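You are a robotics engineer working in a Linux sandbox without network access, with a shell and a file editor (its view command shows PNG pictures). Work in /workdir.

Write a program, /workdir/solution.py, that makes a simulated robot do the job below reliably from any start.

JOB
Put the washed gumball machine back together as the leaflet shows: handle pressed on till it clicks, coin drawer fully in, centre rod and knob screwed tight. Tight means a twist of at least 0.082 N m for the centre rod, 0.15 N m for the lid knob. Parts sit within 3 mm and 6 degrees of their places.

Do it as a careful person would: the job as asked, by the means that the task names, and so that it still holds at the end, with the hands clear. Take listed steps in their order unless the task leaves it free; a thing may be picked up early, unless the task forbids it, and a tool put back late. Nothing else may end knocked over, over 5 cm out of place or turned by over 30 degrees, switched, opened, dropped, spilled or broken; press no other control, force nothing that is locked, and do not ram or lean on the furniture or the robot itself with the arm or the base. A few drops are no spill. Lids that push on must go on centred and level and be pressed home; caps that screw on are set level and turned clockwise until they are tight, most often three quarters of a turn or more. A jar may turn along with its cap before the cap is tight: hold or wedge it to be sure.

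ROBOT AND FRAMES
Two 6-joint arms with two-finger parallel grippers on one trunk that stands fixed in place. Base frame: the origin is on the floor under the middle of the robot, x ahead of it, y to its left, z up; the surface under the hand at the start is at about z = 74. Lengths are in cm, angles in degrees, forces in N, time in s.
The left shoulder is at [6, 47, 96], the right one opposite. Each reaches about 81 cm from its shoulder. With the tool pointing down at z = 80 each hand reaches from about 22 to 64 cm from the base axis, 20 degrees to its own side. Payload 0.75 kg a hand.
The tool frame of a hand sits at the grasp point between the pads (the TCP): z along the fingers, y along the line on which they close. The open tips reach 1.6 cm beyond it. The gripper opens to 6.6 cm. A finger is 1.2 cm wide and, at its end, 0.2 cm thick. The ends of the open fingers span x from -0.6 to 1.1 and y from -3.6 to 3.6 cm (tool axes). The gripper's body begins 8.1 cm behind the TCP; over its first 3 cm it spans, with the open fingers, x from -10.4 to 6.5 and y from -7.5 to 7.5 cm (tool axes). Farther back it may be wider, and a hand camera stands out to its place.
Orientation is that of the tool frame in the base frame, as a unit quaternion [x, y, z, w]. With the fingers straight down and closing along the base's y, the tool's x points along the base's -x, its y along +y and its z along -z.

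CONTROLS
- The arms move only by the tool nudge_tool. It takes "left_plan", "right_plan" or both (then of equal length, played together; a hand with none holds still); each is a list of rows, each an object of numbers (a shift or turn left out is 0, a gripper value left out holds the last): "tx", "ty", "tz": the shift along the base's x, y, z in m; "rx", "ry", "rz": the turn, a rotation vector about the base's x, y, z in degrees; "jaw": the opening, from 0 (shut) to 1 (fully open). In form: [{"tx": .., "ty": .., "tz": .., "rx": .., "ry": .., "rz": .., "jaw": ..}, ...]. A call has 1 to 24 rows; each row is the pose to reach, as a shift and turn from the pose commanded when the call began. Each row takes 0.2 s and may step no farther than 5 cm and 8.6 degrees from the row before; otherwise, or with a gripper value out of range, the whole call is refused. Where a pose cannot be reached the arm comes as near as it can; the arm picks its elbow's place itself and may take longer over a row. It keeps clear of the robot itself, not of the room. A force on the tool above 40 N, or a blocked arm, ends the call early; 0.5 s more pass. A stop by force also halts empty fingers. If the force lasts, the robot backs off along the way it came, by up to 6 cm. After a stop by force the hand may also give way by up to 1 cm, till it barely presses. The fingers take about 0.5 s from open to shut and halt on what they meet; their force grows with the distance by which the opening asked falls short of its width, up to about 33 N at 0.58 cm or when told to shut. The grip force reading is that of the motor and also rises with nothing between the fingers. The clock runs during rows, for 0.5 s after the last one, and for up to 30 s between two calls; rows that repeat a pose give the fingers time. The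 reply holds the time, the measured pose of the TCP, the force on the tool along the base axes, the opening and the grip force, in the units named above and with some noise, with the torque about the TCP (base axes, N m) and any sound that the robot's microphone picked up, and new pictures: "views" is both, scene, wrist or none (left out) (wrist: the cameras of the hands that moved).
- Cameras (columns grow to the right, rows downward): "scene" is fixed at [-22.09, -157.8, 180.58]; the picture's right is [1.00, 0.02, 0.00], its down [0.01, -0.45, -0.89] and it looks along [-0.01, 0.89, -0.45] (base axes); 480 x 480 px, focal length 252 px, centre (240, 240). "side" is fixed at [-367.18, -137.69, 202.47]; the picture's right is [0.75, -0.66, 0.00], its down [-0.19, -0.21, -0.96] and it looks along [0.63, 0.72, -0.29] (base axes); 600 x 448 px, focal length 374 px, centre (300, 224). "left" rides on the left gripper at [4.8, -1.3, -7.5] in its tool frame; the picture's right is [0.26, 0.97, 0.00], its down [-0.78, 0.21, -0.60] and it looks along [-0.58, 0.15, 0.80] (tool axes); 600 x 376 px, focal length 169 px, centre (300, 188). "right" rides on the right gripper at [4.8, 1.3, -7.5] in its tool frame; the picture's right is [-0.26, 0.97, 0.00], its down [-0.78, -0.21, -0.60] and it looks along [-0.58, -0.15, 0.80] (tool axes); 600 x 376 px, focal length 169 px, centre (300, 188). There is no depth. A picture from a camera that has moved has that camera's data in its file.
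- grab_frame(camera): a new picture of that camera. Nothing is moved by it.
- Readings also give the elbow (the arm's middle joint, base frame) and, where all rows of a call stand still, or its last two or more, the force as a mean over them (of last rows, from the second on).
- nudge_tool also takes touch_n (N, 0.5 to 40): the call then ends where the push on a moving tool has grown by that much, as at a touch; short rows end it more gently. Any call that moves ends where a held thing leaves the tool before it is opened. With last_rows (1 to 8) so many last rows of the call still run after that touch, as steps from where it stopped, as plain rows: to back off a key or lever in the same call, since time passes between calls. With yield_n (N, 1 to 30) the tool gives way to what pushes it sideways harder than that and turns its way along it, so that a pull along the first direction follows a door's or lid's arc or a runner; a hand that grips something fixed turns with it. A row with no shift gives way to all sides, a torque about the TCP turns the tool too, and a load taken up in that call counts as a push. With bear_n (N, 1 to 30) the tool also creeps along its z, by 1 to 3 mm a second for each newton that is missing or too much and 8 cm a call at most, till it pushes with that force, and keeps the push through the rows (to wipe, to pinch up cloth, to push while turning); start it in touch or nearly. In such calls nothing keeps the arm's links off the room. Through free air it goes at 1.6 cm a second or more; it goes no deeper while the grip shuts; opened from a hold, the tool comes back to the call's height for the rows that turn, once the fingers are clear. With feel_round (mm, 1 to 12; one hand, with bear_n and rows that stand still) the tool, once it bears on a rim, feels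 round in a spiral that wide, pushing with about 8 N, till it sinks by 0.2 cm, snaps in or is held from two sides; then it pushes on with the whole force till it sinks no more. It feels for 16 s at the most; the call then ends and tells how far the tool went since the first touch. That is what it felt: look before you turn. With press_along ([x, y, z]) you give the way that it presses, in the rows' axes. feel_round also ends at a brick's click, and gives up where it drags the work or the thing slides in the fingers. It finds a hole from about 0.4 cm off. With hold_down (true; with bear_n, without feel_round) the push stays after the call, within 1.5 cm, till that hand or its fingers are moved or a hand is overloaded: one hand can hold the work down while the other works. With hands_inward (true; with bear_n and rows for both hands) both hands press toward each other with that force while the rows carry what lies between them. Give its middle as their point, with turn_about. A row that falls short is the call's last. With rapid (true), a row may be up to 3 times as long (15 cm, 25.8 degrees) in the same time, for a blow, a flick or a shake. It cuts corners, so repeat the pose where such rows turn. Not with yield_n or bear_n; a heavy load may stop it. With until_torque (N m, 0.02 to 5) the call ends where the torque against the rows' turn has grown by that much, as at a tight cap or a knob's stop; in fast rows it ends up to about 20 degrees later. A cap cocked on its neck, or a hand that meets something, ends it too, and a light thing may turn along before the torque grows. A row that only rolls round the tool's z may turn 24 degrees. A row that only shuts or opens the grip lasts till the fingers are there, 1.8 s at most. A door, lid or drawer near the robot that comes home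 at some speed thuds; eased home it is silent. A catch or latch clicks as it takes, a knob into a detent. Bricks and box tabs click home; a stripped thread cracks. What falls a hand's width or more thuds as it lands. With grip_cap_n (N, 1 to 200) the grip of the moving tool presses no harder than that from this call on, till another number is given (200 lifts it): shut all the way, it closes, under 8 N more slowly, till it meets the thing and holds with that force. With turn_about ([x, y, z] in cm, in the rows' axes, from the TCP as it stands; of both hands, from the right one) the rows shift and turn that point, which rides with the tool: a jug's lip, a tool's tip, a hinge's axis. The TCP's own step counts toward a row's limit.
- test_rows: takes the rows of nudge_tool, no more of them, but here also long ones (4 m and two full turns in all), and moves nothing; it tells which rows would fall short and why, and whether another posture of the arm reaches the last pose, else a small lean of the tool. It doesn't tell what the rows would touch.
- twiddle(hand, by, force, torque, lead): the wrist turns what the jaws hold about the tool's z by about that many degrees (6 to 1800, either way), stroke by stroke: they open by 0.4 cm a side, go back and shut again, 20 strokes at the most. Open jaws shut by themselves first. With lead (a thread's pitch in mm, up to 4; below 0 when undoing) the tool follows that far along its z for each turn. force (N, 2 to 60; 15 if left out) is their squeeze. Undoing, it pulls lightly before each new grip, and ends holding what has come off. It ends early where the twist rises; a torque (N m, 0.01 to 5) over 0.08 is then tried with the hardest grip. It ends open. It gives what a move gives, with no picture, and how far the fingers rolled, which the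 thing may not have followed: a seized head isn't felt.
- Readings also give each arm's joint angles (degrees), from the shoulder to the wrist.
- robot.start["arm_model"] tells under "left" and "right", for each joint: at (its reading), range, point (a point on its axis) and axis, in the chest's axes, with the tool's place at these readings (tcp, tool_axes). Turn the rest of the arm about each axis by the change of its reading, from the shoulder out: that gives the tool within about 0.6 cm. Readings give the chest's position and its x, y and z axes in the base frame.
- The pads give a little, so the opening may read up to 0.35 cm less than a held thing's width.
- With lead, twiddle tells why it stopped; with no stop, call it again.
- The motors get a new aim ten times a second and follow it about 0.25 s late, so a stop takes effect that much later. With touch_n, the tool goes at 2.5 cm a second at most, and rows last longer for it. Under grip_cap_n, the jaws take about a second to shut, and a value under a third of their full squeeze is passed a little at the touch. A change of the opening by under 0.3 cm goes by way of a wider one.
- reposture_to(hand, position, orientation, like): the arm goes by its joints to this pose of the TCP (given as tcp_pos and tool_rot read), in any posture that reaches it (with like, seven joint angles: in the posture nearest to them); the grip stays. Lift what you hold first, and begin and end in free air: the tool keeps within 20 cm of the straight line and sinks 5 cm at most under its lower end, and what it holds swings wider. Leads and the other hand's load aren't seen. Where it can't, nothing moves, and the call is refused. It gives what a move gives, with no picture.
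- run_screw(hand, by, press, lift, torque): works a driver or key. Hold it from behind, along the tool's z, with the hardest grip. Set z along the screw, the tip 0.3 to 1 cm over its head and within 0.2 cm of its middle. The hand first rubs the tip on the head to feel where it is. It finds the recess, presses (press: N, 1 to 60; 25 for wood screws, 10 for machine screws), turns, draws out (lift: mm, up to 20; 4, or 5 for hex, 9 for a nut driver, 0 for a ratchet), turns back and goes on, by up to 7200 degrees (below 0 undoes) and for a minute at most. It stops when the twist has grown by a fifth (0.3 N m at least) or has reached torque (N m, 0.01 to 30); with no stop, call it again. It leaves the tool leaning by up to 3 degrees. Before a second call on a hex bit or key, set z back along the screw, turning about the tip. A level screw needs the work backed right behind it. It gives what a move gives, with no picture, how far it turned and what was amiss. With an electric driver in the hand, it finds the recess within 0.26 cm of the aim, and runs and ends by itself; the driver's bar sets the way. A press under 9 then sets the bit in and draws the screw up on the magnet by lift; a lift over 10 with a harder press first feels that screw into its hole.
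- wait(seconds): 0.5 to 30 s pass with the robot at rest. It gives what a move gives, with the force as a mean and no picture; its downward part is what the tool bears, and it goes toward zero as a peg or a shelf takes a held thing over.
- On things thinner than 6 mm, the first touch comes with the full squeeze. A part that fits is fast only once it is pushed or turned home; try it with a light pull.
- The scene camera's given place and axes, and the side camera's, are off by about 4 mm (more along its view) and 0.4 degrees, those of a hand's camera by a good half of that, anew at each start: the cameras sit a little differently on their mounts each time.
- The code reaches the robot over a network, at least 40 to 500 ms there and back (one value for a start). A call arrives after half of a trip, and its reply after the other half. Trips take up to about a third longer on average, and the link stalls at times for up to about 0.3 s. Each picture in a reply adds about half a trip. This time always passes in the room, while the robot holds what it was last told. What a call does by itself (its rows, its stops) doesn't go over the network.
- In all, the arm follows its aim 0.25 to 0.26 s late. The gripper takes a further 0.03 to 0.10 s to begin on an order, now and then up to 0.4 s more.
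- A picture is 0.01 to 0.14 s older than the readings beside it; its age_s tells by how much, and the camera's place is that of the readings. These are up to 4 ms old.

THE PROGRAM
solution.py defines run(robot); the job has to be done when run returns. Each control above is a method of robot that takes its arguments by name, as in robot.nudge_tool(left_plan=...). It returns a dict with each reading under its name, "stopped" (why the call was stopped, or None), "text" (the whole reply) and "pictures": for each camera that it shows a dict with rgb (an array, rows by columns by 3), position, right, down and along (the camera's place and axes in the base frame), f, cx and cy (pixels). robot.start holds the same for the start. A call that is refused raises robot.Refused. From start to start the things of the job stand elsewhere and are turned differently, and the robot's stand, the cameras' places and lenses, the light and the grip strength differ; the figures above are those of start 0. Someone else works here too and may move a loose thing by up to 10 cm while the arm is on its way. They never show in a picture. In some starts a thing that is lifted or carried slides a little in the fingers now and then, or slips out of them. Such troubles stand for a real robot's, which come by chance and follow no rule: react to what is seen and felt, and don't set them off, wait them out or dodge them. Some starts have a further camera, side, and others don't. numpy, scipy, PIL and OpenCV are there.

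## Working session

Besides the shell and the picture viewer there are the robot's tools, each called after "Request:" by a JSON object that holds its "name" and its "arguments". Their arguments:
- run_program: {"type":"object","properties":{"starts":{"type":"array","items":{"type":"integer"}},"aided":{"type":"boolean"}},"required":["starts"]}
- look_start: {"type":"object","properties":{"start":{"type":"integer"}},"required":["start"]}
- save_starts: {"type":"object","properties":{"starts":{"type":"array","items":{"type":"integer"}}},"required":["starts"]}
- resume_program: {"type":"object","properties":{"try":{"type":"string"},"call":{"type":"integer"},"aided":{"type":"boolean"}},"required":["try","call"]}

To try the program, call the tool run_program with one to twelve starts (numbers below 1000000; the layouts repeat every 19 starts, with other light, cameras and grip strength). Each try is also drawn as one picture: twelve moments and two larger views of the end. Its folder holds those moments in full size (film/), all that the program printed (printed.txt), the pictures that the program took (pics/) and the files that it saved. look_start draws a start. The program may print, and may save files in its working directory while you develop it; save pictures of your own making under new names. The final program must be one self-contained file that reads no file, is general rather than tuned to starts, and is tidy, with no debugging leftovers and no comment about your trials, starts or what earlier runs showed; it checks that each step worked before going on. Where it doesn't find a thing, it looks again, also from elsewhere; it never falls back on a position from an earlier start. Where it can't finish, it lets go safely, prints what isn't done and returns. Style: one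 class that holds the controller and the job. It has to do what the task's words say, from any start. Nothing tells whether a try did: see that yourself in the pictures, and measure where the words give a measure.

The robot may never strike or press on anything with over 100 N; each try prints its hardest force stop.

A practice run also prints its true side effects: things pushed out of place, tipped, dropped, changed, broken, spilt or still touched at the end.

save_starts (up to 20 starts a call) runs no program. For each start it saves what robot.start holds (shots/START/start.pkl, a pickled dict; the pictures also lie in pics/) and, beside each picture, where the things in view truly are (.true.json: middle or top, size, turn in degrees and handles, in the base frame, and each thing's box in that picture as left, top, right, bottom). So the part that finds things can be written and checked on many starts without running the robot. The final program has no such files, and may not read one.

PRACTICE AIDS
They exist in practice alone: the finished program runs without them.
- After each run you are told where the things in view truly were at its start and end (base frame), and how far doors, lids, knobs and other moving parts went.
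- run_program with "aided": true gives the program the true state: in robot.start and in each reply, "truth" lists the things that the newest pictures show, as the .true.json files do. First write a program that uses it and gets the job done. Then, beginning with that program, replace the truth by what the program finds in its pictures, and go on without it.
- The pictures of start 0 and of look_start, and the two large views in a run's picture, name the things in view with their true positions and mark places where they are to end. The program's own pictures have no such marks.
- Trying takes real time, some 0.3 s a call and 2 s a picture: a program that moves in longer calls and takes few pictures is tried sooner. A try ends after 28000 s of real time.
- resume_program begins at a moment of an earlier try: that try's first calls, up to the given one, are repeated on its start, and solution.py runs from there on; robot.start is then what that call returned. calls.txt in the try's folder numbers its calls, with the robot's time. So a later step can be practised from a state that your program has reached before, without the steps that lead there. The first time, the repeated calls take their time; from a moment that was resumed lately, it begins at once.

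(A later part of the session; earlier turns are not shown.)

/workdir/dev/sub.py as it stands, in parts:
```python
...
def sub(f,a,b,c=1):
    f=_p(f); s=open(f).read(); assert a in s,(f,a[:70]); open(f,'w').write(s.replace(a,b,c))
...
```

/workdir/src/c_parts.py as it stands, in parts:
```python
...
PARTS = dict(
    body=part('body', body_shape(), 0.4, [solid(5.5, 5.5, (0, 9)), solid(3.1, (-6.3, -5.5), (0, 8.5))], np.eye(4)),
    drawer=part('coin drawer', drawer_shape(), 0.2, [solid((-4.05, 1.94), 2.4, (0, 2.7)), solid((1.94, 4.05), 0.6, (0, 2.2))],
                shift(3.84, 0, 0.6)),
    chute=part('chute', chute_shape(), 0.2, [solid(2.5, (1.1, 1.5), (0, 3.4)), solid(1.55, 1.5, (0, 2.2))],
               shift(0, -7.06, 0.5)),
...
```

```bash
cd /workdir && cat src/k_finding.py; cat dev/devbase.py dev/common.py dev/mk.sh dev/x11.py dev/sub.py
```

```text
    # ------------------------------------------------------------ finding the parts

    def coverage(self, places):
        return sum((clearness(view, self.camera(view), places) for view in self.views), np.zeros(len(places)))

    def overlook(self, arm, places):
        """Takes a picture from above, from where it adds most to what was seen of these places on the table."""
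        self.park(self.other(arm))
        x, y, z, azimuth, roll, lean = self.random.uniform((20, -55, 20, 0, 0, 0), (68, 55, 34, 360, 360, 40), (6000, 6)).T
        tools = shift(x, y, TABLE + z) @ spin(Z, azimuth) @ spin(Y, 180 + lean) @ spin(Z, roll)
        q = postures(arm.side, tools)[0]
        tools, q = tools[leeway(q) > 6], q[leeway(q) > 6]
        gain = clearness(arm.lens, tools @ self.mount(arm), places) @ np.exp(-1.2 * self.coverage(places))
        cost = 0.25 * self.effort(arm, q) - 4 * np.log(gain + 1e-3)
        cost[self.clearance(arm, q, self.balls(arm, 0), self.obstacles())[1].min(1) < 4] = np.inf
        self.travel(arm, q[cost.argmin()], 0)
        self.views.append(self.picture(arm))

    def from_above(self, view, height=0.0, without=None):
        """Maps of a picture's tints at a height above the table, and of their weight, which is zero where known parts show."""
        camera = self.camera(view)
        if not hasattr(view, 'tints'):
            view.tints = tints(view, camera)
        cells = CELLS + Z * (height + self.estimate[36] - TABLE)
        uv = pixels(view, carry(inverse(camera), cells))
        covered = np.zeros_like(view.mask)
        for name in self.lying() + self.fitted * (without != 'body'):
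            if name not in (without, 'globe', 'ring', *self.lost):
                covered |= silhouette(view, PARTS[name].model, inverse(camera) @ self.where(name))
        weight = clearness(view, camera, cells) ** 2 * np.isfinite(view.tints[0, 0, 0])
        return np.nan_to_num(look_up(view.tints, uv)), weight * (look_up(covered, uv, cv2.INTER_NEAREST) == 0)

    def likely_places(self, name, within):
        """The places in a map at which the pictures look most like the part, with their likeness."""
        kind, match, other, seen = LOOKS[name], 0, 0, 0.03
        for view in self.views:
            tint, weight = self.from_above(view, kind.height, name)
            match += weight * np.exp(-0.5 * norm((tint - kind.tint) / kind.tolerance) ** 4)
            other += weight * (norm(tint / (0.6, 0.12, 0.12)) > 1)
            seen += weight
        match, other = match / seen, np.maximum(3 * match, other) / seen
        likeness = disc_mean(match, kind.radius, kind.hole) - disc_mean(other, PARTS[name].reach + 3, PARTS[name].reach + 0.8)
        peaks = within & (likeness > 0.02) & (likeness >= cv2.dilate(likeness, round_kernel(6)))
        best = np.argsort(-likeness[peaks])[:4]
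        return list(zip(CELLS[peaks][best], likeness[peaks][best]))

    def examine(self, name, place):
        """Fits the part near a place in the clearest pictures, turned every way. Gives the best turn and its fits."""
        part, doubt = PARTS[name], (0.3 if name == 'rod' else 1.2 if name in ('body', 'globe', 'plate') else 0.7)
        place = np.r_[place[:2], TABLE]
        self.new_spot(name, pose(place), (doubt, doubt, 9), shift(z=0.9 * (name == 'rod')))
        near = place + np.outer([1, -1, 0, 0], X * part.reach) / 2 + np.outer([0, 0, 1, -1], Y * part.reach) / 2 + Z
        clear = np.array([clearness(view, self.camera(view), near).mean() for view in self.views])
        options = [SimpleNamespace(angle=a, fits=[], evidence=0) for a in np.arange(0, part.period or 1, 30)]
        for view in [self.views[k] for k in np.argsort(-clear)[:3] if clear[k] > 0.25 * clear.max()]:
            (seen,), (unsure,) = self.foresee(self.arms[view.side], view.read[None], name)
            blockers = self.blockers(view, name, seen)
            for option in options:
                turned = spin(Z, option.angle)
                found = fit(view, self.model_of(name), seen @ turned, seen_from(turned, unsure + seen_from(seen, READING_NOISE)), blockers)
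                if found.worth > -0.5:
                    option.angle += heading(inverse(seen @ turned) @ found.seen) / (len(option.fits) + 1)
                    option.evidence += found.evidence
                    option.fits.append((view, found))
            ranked, options = sorted(options, key=lambda option: -option.evidence), []
            for option in ranked:
                if len(options) < 5 and all(abs(wrap(option.angle - o.angle, part.period or 360)) > 12 for o in options):
                    options.append(option)
        best = options[0]
        best.worth = np.average([0] + [f.worth for _, f in best.fits], weights=[8] + [f.weight for _, f in best.fits])
        best.place = pose(place) @ spin(Z, best.angle)
        best.sure = best.worth > 0.45 and (name == 'rod' or all(o.evidence < 0.87 * best.evidence for o in options[1:]))
        return best

    def identify(self, name, within):
        """Looks for a part in the pictures at hand and gives it a spot if it is there. Tells whether that is beyond doubt."""
        old, results = self.spots.get(name), []
        for other in self.lying():
            if other not in (name, *self.lost):
                within = within & ~around(self.where(other)[:3, 3], 0.6 * (PARTS[other].reach + PARTS[name].reach))
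        places = self.likely_places(name, within) if name != 'rod' else [(self.where('rest')[:3, 3], 1)]
        if old and within[around(self.where(name)[:3, 3], 1)].any() and all(norm((place - self.where(name)[:3, 3])[:2]) > 1.5 for place, _ in places):
            places.append((self.where(name)[:3, 3], 0.1))
        for place, likeness in places:
            bonus = 0.5 * min(likeness, 0.5)
            if not results or 0.8 + bonus > max(result.score for result in results):
                results.append(self.examine(name, place))
                results[-1].score = results[-1].worth + bonus
        best = max(results, key=lambda result: result.score, default=None)
        if best is None or best.worth < 0.33:
            self.spots.pop(name, None)
            if old:
                self.spots[name] = old
            return False
        self.new_spot(name, best.place @ self.spots[name].lie, (2, 2, 12))
        self.lost.discard(name)
        for view, found in best.fits:
            if convincing(found):
                self.record(view, name, found)
        return best.sure

    def survey(self):
        """Looks over the table and finds the parts; doubtful ones count as lost, to be looked for more closely."""
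        for arm in self.arms.values():
            half = (np.abs(CELLS[..., 0] - 50) < 30) & (np.abs(CELLS[..., 1] + 28 * SIDES[arm.side]) < 34)
            for _ in range(6):
                self.overlook(arm, CELLS[::8, ::8][half[::8, ::8]])
        self.lost = {name for name in (*LOOKS, 'rod') if not (name in LOOKS or 'rest' in self.spots) or not self.identify(name, WORK_AREA)}

    def find(self, name):
        """Looks for a lost part: first near its last place, then ever more widely."""
        last = self.where(name)[:3, 3] if name in self.spots else self.where('rest')[:3, 3] if name == 'rod' else None
        if name == self.under_way and norm(last[:2] - self.where('body')[:2, 3]) < SWEEP + 4 and self.find_in_machine(name):
            return
        allowed = WORK_AREA & (sum(around(place, 5) for other, place in self.absences if other == name) < 2)
        for radius in (8, 14, 14, 14, 24, 24, 24, 24) * (last is not None) + (200,) * 10:
            if name not in self.lost and radius > 14:
                break
            area = WORK_AREA & (last is None or around(last, radius))
            places = CELLS[area][::1 + area.sum() // 300]
            least_seen = places[(self.coverage(places) + 0.01 * norm(places - places.mean(0))).argmin()]
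            self.overlook(self.arms['left' if least_seen[1] > 0 else 'right'], places)
            if self.identify(name, allowed & (last is None or around(last, radius + 6))):
                break
        if name in self.lost:
            self.absences = []
            raise RuntimeError('the %s is nowhere to be seen' % PARTS[name].title)
        if name == 'rest' and 'rod' in self.lying():
            self.lost.add('rod')

    def map_table(self):
        """Works out where things may be put down, and blocks off the other things that stand on the table."""
        bare, strange, seen = 0, 0, 0.003
        for view in self.views:
            tint, weight = self.from_above(view)
            bare += weight * looks_bare(tint)
            strange += weight * (norm(tint / (1.3, 0.5, 0.75)) > 1)
            seen += weight
        profile = bare[:, 90:-90].sum(1) / seen[:, 90:-90].sum(1)
        edge = np.convolve(profile, np.repeat([1, -1], 8), 'same')[:60].argmax()
        zones = [np.any([around(self.where(name)[:3, 3], PARTS[name].reach + extra) for name in self.spots], 0) for extra in (1.5, 4)]
        free = cv2.morphologyEx(((bare > 0.5 * seen) | zones[0]).astype(np.uint8), cv2.MORPH_CLOSE, round_kernel(6))
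        things = ((strange > 0.6 * seen) & ~zones[1]).astype(np.uint8)
        free[:edge + 1] = things[:edge + 3] = 0
        self.table_room = CELL * cv2.distanceTransform(free, cv2.DIST_L2, 5)
        self.backdrop, self.unknown = shift(max(self.where(name)[0, 3] for name in self.spots) + 9, 0, TABLE) @ spin(Y, 25), []
        things = cv2.morphologyEx(things, cv2.MORPH_OPEN, round_kernel(3))
        for height, cells in ((4, things), (10.5, cv2.erode(things, round_kernel(8)))):
            for i, j in product(range(0, cells.shape[0], 24), range(0, cells.shape[1], 24)):
                tile = CELLS[i:i + 24, j:j + 24][cells[i:i + 24, j:j + 24] > 0]
                if len(tile) > 8:
                    self.unknown.append(solid(*np.transpose([tile.min(0), tile.max(0)])[:2], (TABLE, TABLE + height)))

    def watch(self, view, but):
        """Notes the parts that are no longer at their places, where the picture shows bare table."""
        camera, tint = self.camera(view), None
        for name in set(self.lying()) & set(LOOKS) - self.lost - {but}:
            kind, place = LOOKS[name], self.where(name)
            points = carry(place, arc(max(0.6 * kind.radius, kind.hole + 0.7), kind.height, pieces=16))
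            if not self.in_machine(name) and norm((place - camera)[:3, 3]) < 36 and (clearness(view, camera, points) > 0.25).mean() > 0.8:
                tint = tints(view, camera) if tint is None else tint
                if looks_bare(look_up(tint, pixels(view, carry(inverse(camera), points)))).mean() > 0.6 and self.measure(view, name) is None:
                    self.lost.add(name)
                    self.views = []

    def calibrate(self, arm):
        """Looks at the body from the postures that tell most about the arm's errors."""
        self.park(self.other(arm))
        done = []
        for _ in range(3):
            q = self.viewpoints(arm, carry(self.where('body'), 5 * Z), [19, 24, 32], [35, 50, 65, 80], margin=3)[0]
            q = q[self.random.permutation(len(q))[:120]]
            if not len(q):
                return
            seen, doubt = self.foresee(arm, self.readings_for(arm, q), 'body')
            noise = np.array([seen_from(s, READING_NOISE) + spread(0.02, 0.1) for s in seen])
            gain = np.log(np.linalg.det(np.eye(6) + np.linalg.inv(noise) @ doubt))
            done.append(q[(self.effort(arm, q) - gain + 0.15 * norm(seen[:, :3, 3]) + sum(5 * (norm(q - d) < 40) for d in done)).argmin()])
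            self.travel(arm, done[-1])
            self.sight(arm, 'body')
            for name in set(self.lying()) - self.lost - {'body'}:
                if norm((self.where(name) - self.camera(arm.view))[:3, 3]) < 28:
                    self.measure(arm.view, name)


# ======== development only
import pickle, sys, time, traceback
np.set_printoptions(precision=2, suppress=True, linewidth=220)
NAMES={'gumball machine body':'body','coin drawer':'drawer','gumball chute':'chute','coin plate':'plate','turning handle':'handle','dispensing wheel':'wheel','baffle plate':'baffle','centre rod':'rod','globe ring':'ring','gumball globe':'globe','globe lid':'lid','lid knob':'knob','rod rest':'rest','leaflet':'leaflet'}
_LOG=[]; _REC=[]; _WR=[]; _OUT=[]; _DEV=SimpleNamespace(me=None,calls=0,truth={},pics=0)
def note(*a):
    me=_DEV.me
    _OUT.append('[%d c%d p%d] '%(me.reply['time_s'] if me and hasattr(me,'reply') else 0,_DEV.calls,_DEV.pics)+' '.join(('%.2f'%x if isinstance(x,(float,np.floating)) else str(x)) for x in a))
def true_pose(t):
    n=NAMES.get(t['name'],t['name'])
    return pose((t['centre'][0],t['centre'][1],t['foot_top_z'][0]))@spin(Z,t['yaw'])@shift(0,.4*(n=='body'))
class Spy:
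    def __init__(s,robot): s.r=robot; s.start=robot.start; s.Refused=robot.Refused; s.keep(robot.start)
    def keep(s,r):
        for t in r.get('truth') or []: _DEV.truth[NAMES.get(t['name'],t['name'])]=t
        _DEV.now={NAMES.get(t['name'],t['name']):t for t in r.get('truth') or []}
    def __getattr__(s,k):
        def f(*a,**kw):
            _DEV.calls+=1
            r=getattr(s.r,k)(*a,**kw)
            if k=='grab_frame':
                s.keep(r); _DEV.pics+=1; _DEV.rgb=r['pictures'][kw['camera']]
            extra=[l for l in r['text'].split('\n') if l and not l.startswith(('time_s','left_','right_','chest','left joints','right joints','truth','stops so far'))]
            if k!='grab_frame' and (extra or r['stopped']): note('  <%s>'%k,(' / '.join(extra) or r['stopped']).replace('(the readings are from after the stop)','')[:300])
            return r
        return f
_fit=fit
def fit(view,model,expected,doubt,blockers=NO_FACES):
    if sys._getframe(1).f_code.co_name=='examine': return _fit(view,model,expected,doubt,blockers)
    t=time.process_time(); f=_fit(view,model,expected,doubt,blockers)
    me=_DEV.me; name=next((k for k,p in PARTS.items() if p.model is model),'machine' if model is getattr(me,'machine',None) else 'other')
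    if hasattr(view,'entry'):
        view.entry['fits'].append(dict(name=name,fitted=list(me.fitted),expected=expected,doubt=doubt,seen=f.seen,score=f.worth,worth=f.worth,evidence=f.evidence,blockers=blockers.astype('f2'),uv=edges_in(view,model,f.seen,blockers).uv.astype('f4'),knowledge=f.knowledge))
    note('   fit',name,'pic',getattr(view,'number',-1),'score',f.worth,'weight',f.weight,'share',f.share,'off',step_between(expected,f.seen),'sd',np.sqrt(np.diag(doubt)).round(1))
    return f
class Dev(Assembler):
    def __init__(self,robot):
        _DEV.me=self; super().__init__(robot)
    def picture(self,arm):
        view=super().picture(arm); view.number=len(_LOG)
        view.entry=dict(side=arm.side,rgb=cv2.imencode('.png',_DEV.rgb['rgb'])[1],f=view.focal,centre=view.centre,read=view.read,gap=arm.gap,mount=self.mount(arm),camera=self.camera(view),truth=_DEV.now,fits=[],held=arm.held,hold=getattr(arm,'hold',None),call=_DEV.calls,lead=arm.aim-arm.read)
        _LOG.append(view.entry); return view
    def learn_friction(self,arm,way,shortfall,distance):
        _REC.append(dict(side=arm.side,way=way,short=shortfall,dist=distance,read=arm.read,fr=arm.friction.copy(),g=gravity_loads(arm.side,arm.read),held=arm.held)); super().learn_friction(arm,way,shortfall,distance)
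    def send(self,arm,*a,**k):
        ok=super().send(arm,*a,**k); _WR.append(dict(side=arm.side,rows=np.array(a[0],'f4'),aim=arm.aim,read=arm.read,known=arm.aim_known,F=self.reply[arm.side+'_contact_force'],M=self.reply[arm.side+'_moment'],held=arm.held,ok=ok,call=_DEV.calls)); return ok
    def offset(self,job,point=(0,0,0)):
        o=super().offset(job,point); note('     offset',sys._getframe(1).f_code.co_name,o,rotvec(inverse(job.body)@self.tool(job.arm)@job.arm.hold@inverse(job.seat)).round(1),(np.array(self.reply[job.arm.side+'_contact_force'])@job.body[:3,:3]).round(0)); return o
    def report(self,trouble):
        tb=traceback.extract_tb(trouble.__traceback__); note('TROUBLE',trouble,' < '.join('%s'%f.name for f in tb[::-1][:5])); print('T%d'%self.reply['time_s'],trouble)
    def twist(self,arm):
        t=super().twist(arm); note('     twist',t,'q6',arm.read[5],'lead',arm.aim[5]-arm.read[5],'gap',arm.gap); return t
    def stroke(self,arm):
        a=arm.read[5]; r=super().stroke(arm); note('    stroke',r,abs(arm.read[5]-a),'z',self.tool(arm)[2,3]-self.estimate[36],'gap',arm.gap); return r
    def move(self,name,plan):
        note('MOVE',name,plan.cost,getattr(plan,'target',np.eye(4))[:2,3]); super().move(name,plan); self.tell(name)
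    def drag(self,plan):
        e=plan.way[-1]; note('DRAG',plan.arm.side,e[:2,3],heading(e),plan.cost); super().drag(plan); note('  now',self.where('body')[:2,3],heading(self.where('body'))); self.tell('body')
    def take(self,name,plan):
        note('  take',name,plan.arm.side,'lean',plan.grasp.lean,'cost',getattr(plan,'cost',0)); super().take(name,plan); note('    gap',plan.arm.gap,'of',plan.grasp.width)
    def fetch(self,name):
        job=super().fetch(name); note('  fetched',name,'hold',step_between(inverse(job.grasp.tool)@spin(Z,job.grasp.about),job.arm.hold)); return job
    def inspect(self,arm,name,*a):
        r=super().inspect(arm,name,*a); note('  inspected',name,r); trel(name); return r
    def find(self,name):
        note('FIND',name); super().find(name); note('  found',self.where(name)[:3,3],heading(self.where(name))); self.tell(name)
    def identify(self,name,within):
        r=super().identify(name,within); t=_DEV.truth.get(name)
        if name in self.spots and t and name not in self.lost:
            d=step_between(true_pose(t),self.where(name)); a=abs(wrap(d[5],PARTS[name].period)) if PARTS[name].period and name!='rod' else 0
            if norm(d[:2])>2.5 or a>10 or not r: note('  identify',name,r,d)
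        else: note('  identify',name,r)
        return r
    def lose(self,name,why):
        note('  gaps',[a.gap for a in self.arms.values()]); super().lose(name,why)
    def stir(self,*a):
        note('    stir'); super().stir(*a)
    def install(self,name):
        note('INSTALL',name); super().install(name); note('DONE',name)
    def from_truth(self):
        for n,t in _DEV.truth.items():
            if n in PARTS and n not in self.spots: self.new_spot(n,true_pose(t),(.5,.5,4),lie=shift(z=.9*(n=='rod')))
    def tell(self,*names):
        for n in names:
            t=_DEV.now.get(n)
            if t: note('   truth',n,t['centre'],'yaw',t['yaw'],'tilt',t['tilt'],t['foot_top_z'])
def checkpoint(label,**extra):
    me=_DEV.me; note('CHECKPOINT',label,'call',_DEV.calls)
    pickle.dump((_DEV.calls,_DEV.truth,{k:v for k,v in me.__dict__.items() if k not in('robot','reply') and not callable(v)},extra),open('cp_%s.pkl'%label,'wb'))
def restore(robot,path):
    import glob
    me=Dev.__new__(Dev); _DEV.me=me; _DEV.calls,_DEV.truth,state,_DEV.extra=pickle.load(open(glob.glob('/workdir/runs/'+path+'.pkl')[0],'rb')); me.__dict__.update(state); me.robot=Spy(robot)
    if 'right_tcp_pos' in robot.start: me.take_readings(robot.start)
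    else: me.take_readings(me.robot.wait(seconds=.5))
    return me
def dev_run(robot,job,resume=None):
    t0=time.time(); me=None
    try:
        me=restore(robot,resume) if resume else Dev(Spy(robot)); job(me)
    except Exception: note('EXC',' < '.join('%s:%d'%(f.name,f.lineno) for f in traceback.extract_tb(sys.exc_info()[2])[::-1]),repr(sys.exc_info()[1])); print('EXC',repr(sys.exc_info()[1]))
    note('real',time.time()-t0,'cpu',time.process_time())
    open('notes.txt','w').write('\n'.join(_OUT)+'\n')
    pickle.dump(dict(log=_LOG,rec=_REC,wr=_WR,state=me and {k:v for k,v in me.__dict__.items() if k not in('robot','machine','reply','survey','views') and not callable(v)}),open('log.pkl','wb'))
def area(me):
    P=np.array([me.where(n)[:2,3] for n in me.spots]); a,b=P.min(0)-5,P.max(0)+5; a[0]=min(a[0],24); me.work_area=np.array([a,(b[0]-8,a[1]),(b[0]-8,b[1]),(a[0],b[1])],np.float32)
def true_backdrop(t): return shift(t['centre'][0]-7,0,74)@spin(Y,25)

def trel(name):
    b,t=_DEV.now.get('body'),_DEV.now.get(name)
    if b and t: note('      TRUE',name,'in body',carry(inverse(true_pose(b)),t['centre']),'yaw',wrap(t['yaw']-b['yaw']),'tilt',t['tilt'],'body',b['centre'],b['yaw'],b['tilt'])
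#!/bin/bash
cd /workdir; cat src/[a-y]_*.py dev/devbase.py dev/common.py dev/$1.py > solution.py; python -c "import ast;ast.parse(open('solution.py').read())"

class Knob(Dev):
    def yaw(self,arm):
        self.picture(arm); t=_DEV.now
        return '%d(%d)'%(wrap(t['knob']['yaw']-t['body']['yaw']-self.y0),t['body']['yaw']) if 'knob' in t and 'body' in t else '?'
    def ladder(self,arm,steps,way=1):
        out=[]
        for torque in steps:
            a=arm.read[5]; ran=self.roll(arm,20*way,1.0,until_torque=torque); m=-np.array(self.reply[arm.side+'_moment'])@self.tool(arm)[:3,2]
            self.bear_down(arm,0); out.append('%.2f%s r%.1f m%.2f y%s'%(torque,'ran' if ran else '',abs(arm.read[5]-a),m,self.yaw(arm)))
            if ran: break
        note('EXP ladder',way,' | '.join(out))
    def screw(self,job):
        if job.name=='rod': return super().screw(job)
        arm=job.arm; self.y0=0
        for strokes in range(1,12):
            self.regrip(job,max(.5-.085*strokes,0)); self.bear_down(arm,3)
            if not self.stroke(arm): break
        self.regrip(job,0); self.picture(arm); t=_DEV.now; self.y0=t['knob']['yaw']-t['body']['yaw']
        note('EXP grip',self.reply[arm.side+'_grasp_force'],'gap',arm.gap,'body',t['body']['yaw'])
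        self.ladder(arm,(.1,.13,.16,.19,.22,.26,.3))
        for label,limit,press in (('slow',1.5,0),('mid',8,0),('fast',23,0),('press',4,10)):
            self.regrip(job,0); self.bear_down(arm,press); self.roll(arm,46,limit); m=-np.array(self.reply[arm.side+'_moment'])@self.tool(arm)[:3,2]
            note('EXP',label,self.yaw(arm),'m',m,'gap',arm.gap)
        self.regrip(job,0); arm.held=None; self.grip(arm,arm.gap+1.3); mid=CENTRED+X*.29
        self.settle(arm,self.tool(arm)@shift(x=-.29),CENTRED,(.06,.06,.12),tries=4); self.grip(arm,0)
        path=[self.angles(arm)]
        for t in self.tool(arm)@pose(mid)@spin(Z,np.arange(2,41,2.))@pose(-mid): path.append(posture_near(arm.side,t,path[-1]))
        self.follow(arm,np.array(path[1:]),free=False); note('EXP midtip',self.yaw(arm),'gap',arm.gap)
        self.regrip(job,0); self.ladder(arm,(.13,.16,.19,.22,.26,.3))
        self.regrip(job,0); arm.held=None
        self.command('twiddle',arm,hand=arm.side,by=60,force=60,torque=.35,lead=1); note('EXP twiddle',self.yaw(arm))
        self.follow(arm,self.angles(arm)[None],free=False)
        self.regrip(job,0); self.roll(arm,0); self.bear_down(arm,0)
        arm.held=None; self.grip(arm,arm.gap+1.3); self.roll(arm,60); self.grip(arm,0)
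        self.ladder(arm,(.07,.1,.13,.16,.19,.22,.26),-1)
Dev=Knob
def run(robot): dev_run(robot,lambda me:me.work())
def _p(f): return '/workdir/'+f if '/' in f else '/workdir/src/%s.py'%f
def sub(f,a,b,c=1):
    f=_p(f); s=open(f).read(); assert a in s,(f,a[:70]); open(f,'w').write(s.replace(a,b,c))
def cut(f,a,b,new):
    f=_p(f); s=open(f).read(); i=s.index(a); j=s.index(b,i+1) if b else len(s); open(f,'w').write(s[:i]+new+s[j:])
```

```bash
cd /workdir && cat dev/cache.py dev/off.py dev/plantest.py dev/t_turn.py; ls dev runs | head -150; df -h . | tail -1
```

```text
# survey state of every layout, for planning tests
exec(open('/workdir/dev/off.py').read())
for n in eval(sys.argv[1]):
    me,T=offline(n); me.overlook=lambda *a:None; me.survey(); print(n,me.lost,flush=True)
    for k in me.lost: me.new_spot(k,true_pose(T[k]),lie=shift(z=.9*(k=='rod')))
    me.lost=set(); me.map_table()
    pickle.dump({k:getattr(me,k) for k in('spots','estimate','covariance','guess','guess_doubt','table_room','unknown','backdrop')},open('/workdir/dev/state%d.pkl'%(n%19),'wb'))
# offline stand-in: the program's state with the logged survey pictures
import sys,time,pickle,glob
exec(compile(''.join(open(f).read() for f in sorted(glob.glob('/workdir/src/[a-y]_*.py'))),'all','exec'))
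sys.path.insert(0,'/workdir/dev'); from show import sheet
np.set_printoptions(precision=2, suppress=True, linewidth=220)
NAMES={'gumball machine body':'body','coin drawer':'drawer','gumball chute':'chute','coin plate':'plate','turning handle':'handle','dispensing wheel':'wheel','baffle plate':'baffle','centre rod':'rod','globe ring':'ring','gumball globe':'globe','globe lid':'lid','lid knob':'knob','rod rest':'rest','leaflet':'leaflet'}
def true_pose(t):
    n=NAMES.get(t['name'],t['name'])
    return pose((t['centre'][0],t['centre'][1],t['foot_top_z'][0]))@spin(Z,t['yaw'])@shift(0,.4*(n=='body'))
class Off(Assembler):
    def find_mount(s,arm,p): pass
def offline(n,count=12,run='02[67]'):
    D=pickle.load(open(glob.glob(f'/workdir/runs/{run}_start{n}/log.pkl')[0],'rb'))
    me=Off(SimpleNamespace(start=pickle.load(open('/workdir/shots/0/start.pkl','rb')))); T={}
    for side,arm in me.arms.items(): arm.mount=D['state']['arms'][side].mount
    for e in D['log'][:count]:
        arm=me.arms[e['side']]; arm.read=e['read']; arm.gap=e['gap']
        v=me.view_of(arm,dict(f=e['f'],cx=e['centre'][0]+.5,cy=e['centre'][1]+.5,rgb=cv2.imdecode(e['rgb'],1)))
        v.mask=finger_mask(v,arm.mount,arm.gap); me.views.append(v); T.update(e['truth'])
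    return me,T
# planning only, on the true layouts
import sys,time,pickle
src=''.join(open(f).read() for f in sorted(__import__('glob').glob('/workdir/src/[a-y]_*.py')))+open('/workdir/dev/devbase.py').read()
exec(compile(src,'all','exec')); sys.path.insert(0,'/workdir/dev'); from truth import layout
class P(Assembler):
    def find_mount(s,arm,p): arm.mount=inverse(tool_at(arm.side,arm.read))@given_pose(p)
    def move(s,name,plan):
        if not np.isfinite(plan.cost): raise RuntimeError('no move '+name)
        out.append('mv:%s(%s %.0f%s)'%(name,plan.arm.side[0],plan.cost,'k'*(not np.allclose(plan.grasp.tool,plan.grasp.approach)))); s.new_spot(name,plan.target)
    def drag(s,plan): e=plan.way[-1]; out.append('DRAG(%s %.0f,%.0f,%.0f c%.0f)'%(plan.arm.side[0],e[0,3],e[1,3],heading(e),plan.cost)); s.new_spot('body',e)
    def pick(s,name,plan): plan.arm.hold=np.eye(4); out.append('%s:%s%.0f'%(name[:3],plan.arm.side[0],plan.cost))
def make(n):
    me=P(SimpleNamespace(start=pickle.load(open(f'/workdir/shots/{n}/start.pkl','rb'))))
    T=layout(n)
    for k,v in T.items():
        if k in PARTS: me.new_spot(k,true_pose(v),lie=shift(z=.9*(k=='rod')))
    if 'drawer' not in T: me.new_spot('drawer',shift(28,5,74))
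    if 'rest' not in T: me.new_spot('rest',true_pose(T['rod']),lie=np.eye(4))
    me.backdrop=true_backdrop(T['leaflet']) if 'leaflet' in T else shift(max(me.where(n)[0,3] for n in me.spots)+9,0,74)@spin(Y,25); area(me); return me
if __name__=='__main__':
  for n in eval(sys.argv[1]):
    t=time.time(); out=[]; me=make(n); b=me.where('body'); out.append('(%.0f,%.0f,%.0f)'%(b[0,3],b[1,3],heading(b)))
    for names in STAGES:
        names=[k for k in names if k in me.spots]
        for i,k in enumerate(names):
            try:
                if k in (*SIDE_PARTS,'wheel'): me.bring_body(names[i:])
                me.fetch(k)
            except RuntimeError as e: out.append('!!'+str(e))
            me.fitted.append(k)
    print(n,' '.join(out),'%.0fs'%(time.time()-t),flush=True)
exec(open('/workdir/dev/off.py').read())
for d in sorted(sum((glob.glob('/workdir/runs/'+a) for a in sys.argv[1:]),[])):
    D=pickle.load(open(d+'/log.pkl','rb')); me=Off(SimpleNamespace(start=pickle.load(open('/workdir/shots/0/start.pkl','rb')))); out=[]; tot=0
    for e in D['log'][12:]:
        f=[f for f in e['fits'] if f['name']=='body' and f['worth']>.35]
        if not f or 'body' not in e['truth']: continue
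        f=f[-1]; arm=me.arms[e['side']]
        v=me.view_of(arm,dict(f=e['f'],cx=e['centre'][0]+.5,cy=e['centre'][1]+.5,rgb=cv2.imdecode(e['rgb'],1))); v.mask=finger_mask(v,e['mount'],e['gap'])
        k=np.round(wrap(e['truth']['body']['yaw']-heading(e['camera']@f['seen']))/90)*90
        F=[fit(v,PARTS['body'].model,f['seen']@spin(Z,k+a),spread(.1,.5),f['blockers'].astype(float)) for a in (0,90,180,270)]
        ev=np.array([x.evidence for x in F]); tot=tot+ev; out.append('%.0f>%.0f'%(ev[0],ev[1:].max()))
        if len(out)==6: break
    print(d[-11:],' '.join(out),tot.round())
dev:
base0.py
base1.py
cache.py
calls.py
common.py
devbase.py
ent.py
fake.py
fr.py
kin.py
lib.py
logs.py
m_body.py
m_finger.py
m_finger2.py
m_globe.py
m_globe2.py
m_more.py
m_parts.py
measure.py
mk.sh
moved.py
n.sh
names.py
off.py
pics.py
plantest.py
pp.py
refit.py
sc.sh
show.py
sub.py
t_find.py
t_globe.py
t_hold.py
t_id.py
t_turn.py
truth.py
v_hand.py
x1.py
x10.py
x11.py
x2.py
x3.py
x4.py
x5.py
x6.py
x7.py
x8.py
x9.py

runs:
002_start4
003_start4
004_start4
005_start10
005_start5
005_start9
006_start17
007_start0
007_start1
007_start2
008_start0
008_start7
008_start9
009_start0
010_start0
010_start1
011_start0
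012_start0
013_start0
014_start0
015_start0
016_start5
017_start5
018_start4
018_start5
019_start1
020_start4
020_start5
021_start16
021_start2
021_start4
021_start5
022_start10
022_start13
022_start3
022_start4
022_start6
022_start9
023_start4
023_start6
023_start9
024_start3
024_start4
024_start6
024_start9
025_start1
025_start13
025_start4
025_start6
025_start7
025_start9
026_start19
026_start20
026_start21
026_start22
026_start23
026_start24
026_start25
026_start26
026_start27
026_start28
027_start29
027_start30
027_start31
027_start32
027_start33
027_start34
027_start35
027_start36
027_start37
028_start0
028_start1
028_start3
028_start4
029_start0
029_start1
029_start10
029_start11
029_start2
029_start3
029_start5
029_start7
029_start8
029_start9
/dev/vda        252G  6.4G   75G   8% /
```

```bash
cd /workdir && export OMP_NUM_THREADS=1 && cp -r src src_029 && python - <<'E'
exec(open('/workdir/dev/sub.py').read())
sub('k_finding',"np.maximum(3 * match, other) / seen","np.maximum((3 if PARTS[name].reach < 4 else 1) * match, other) / seen")
E
(python dev/cache.py 'range(19,38)' > /tmp/cache.txt 2>&1 &) ; timeout 550 python dev/t_turn.py '029*'
```

```text
/029_start0 109>90 75>43 112>69 142>97 122>93 121>97 [680. 398. 479. 307.]
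/029_start1 152>95 165>101 153>103 177>83 155>104 112>93 [914. 411. 552. 456.]
029_start10 118>98 126>101 119>75 130>101 150>96 116>83 [759. 486. 522. 417.]
029_start11 122>82 141>76 129>92 144>93 136>83 131>112 [803. 400. 520. 386.]
/029_start2 143>96 125>96 149>116 134>113 114>88 165>105 [830. 455. 574. 510.]
/029_start3 147>95 153>126 168>86 114>85 106>72 104>91 [792. 412. 536. 425.]
/029_start5 117>75 134>81 118>73 107>78 140>102 155>111 [771. 464. 506. 387.]
/029_start7 126>99 76>58 81>52 115>67 92>69 113>100 [602. 326. 396. 357.]
/029_start8 166>135 181>98 151>90 139>99 146>102 155>96 [938. 487. 619. 408.]
/029_start9 89>78 87>71 99>68 117>82 159>91 168>100 [720. 394. 426. 343.]
```

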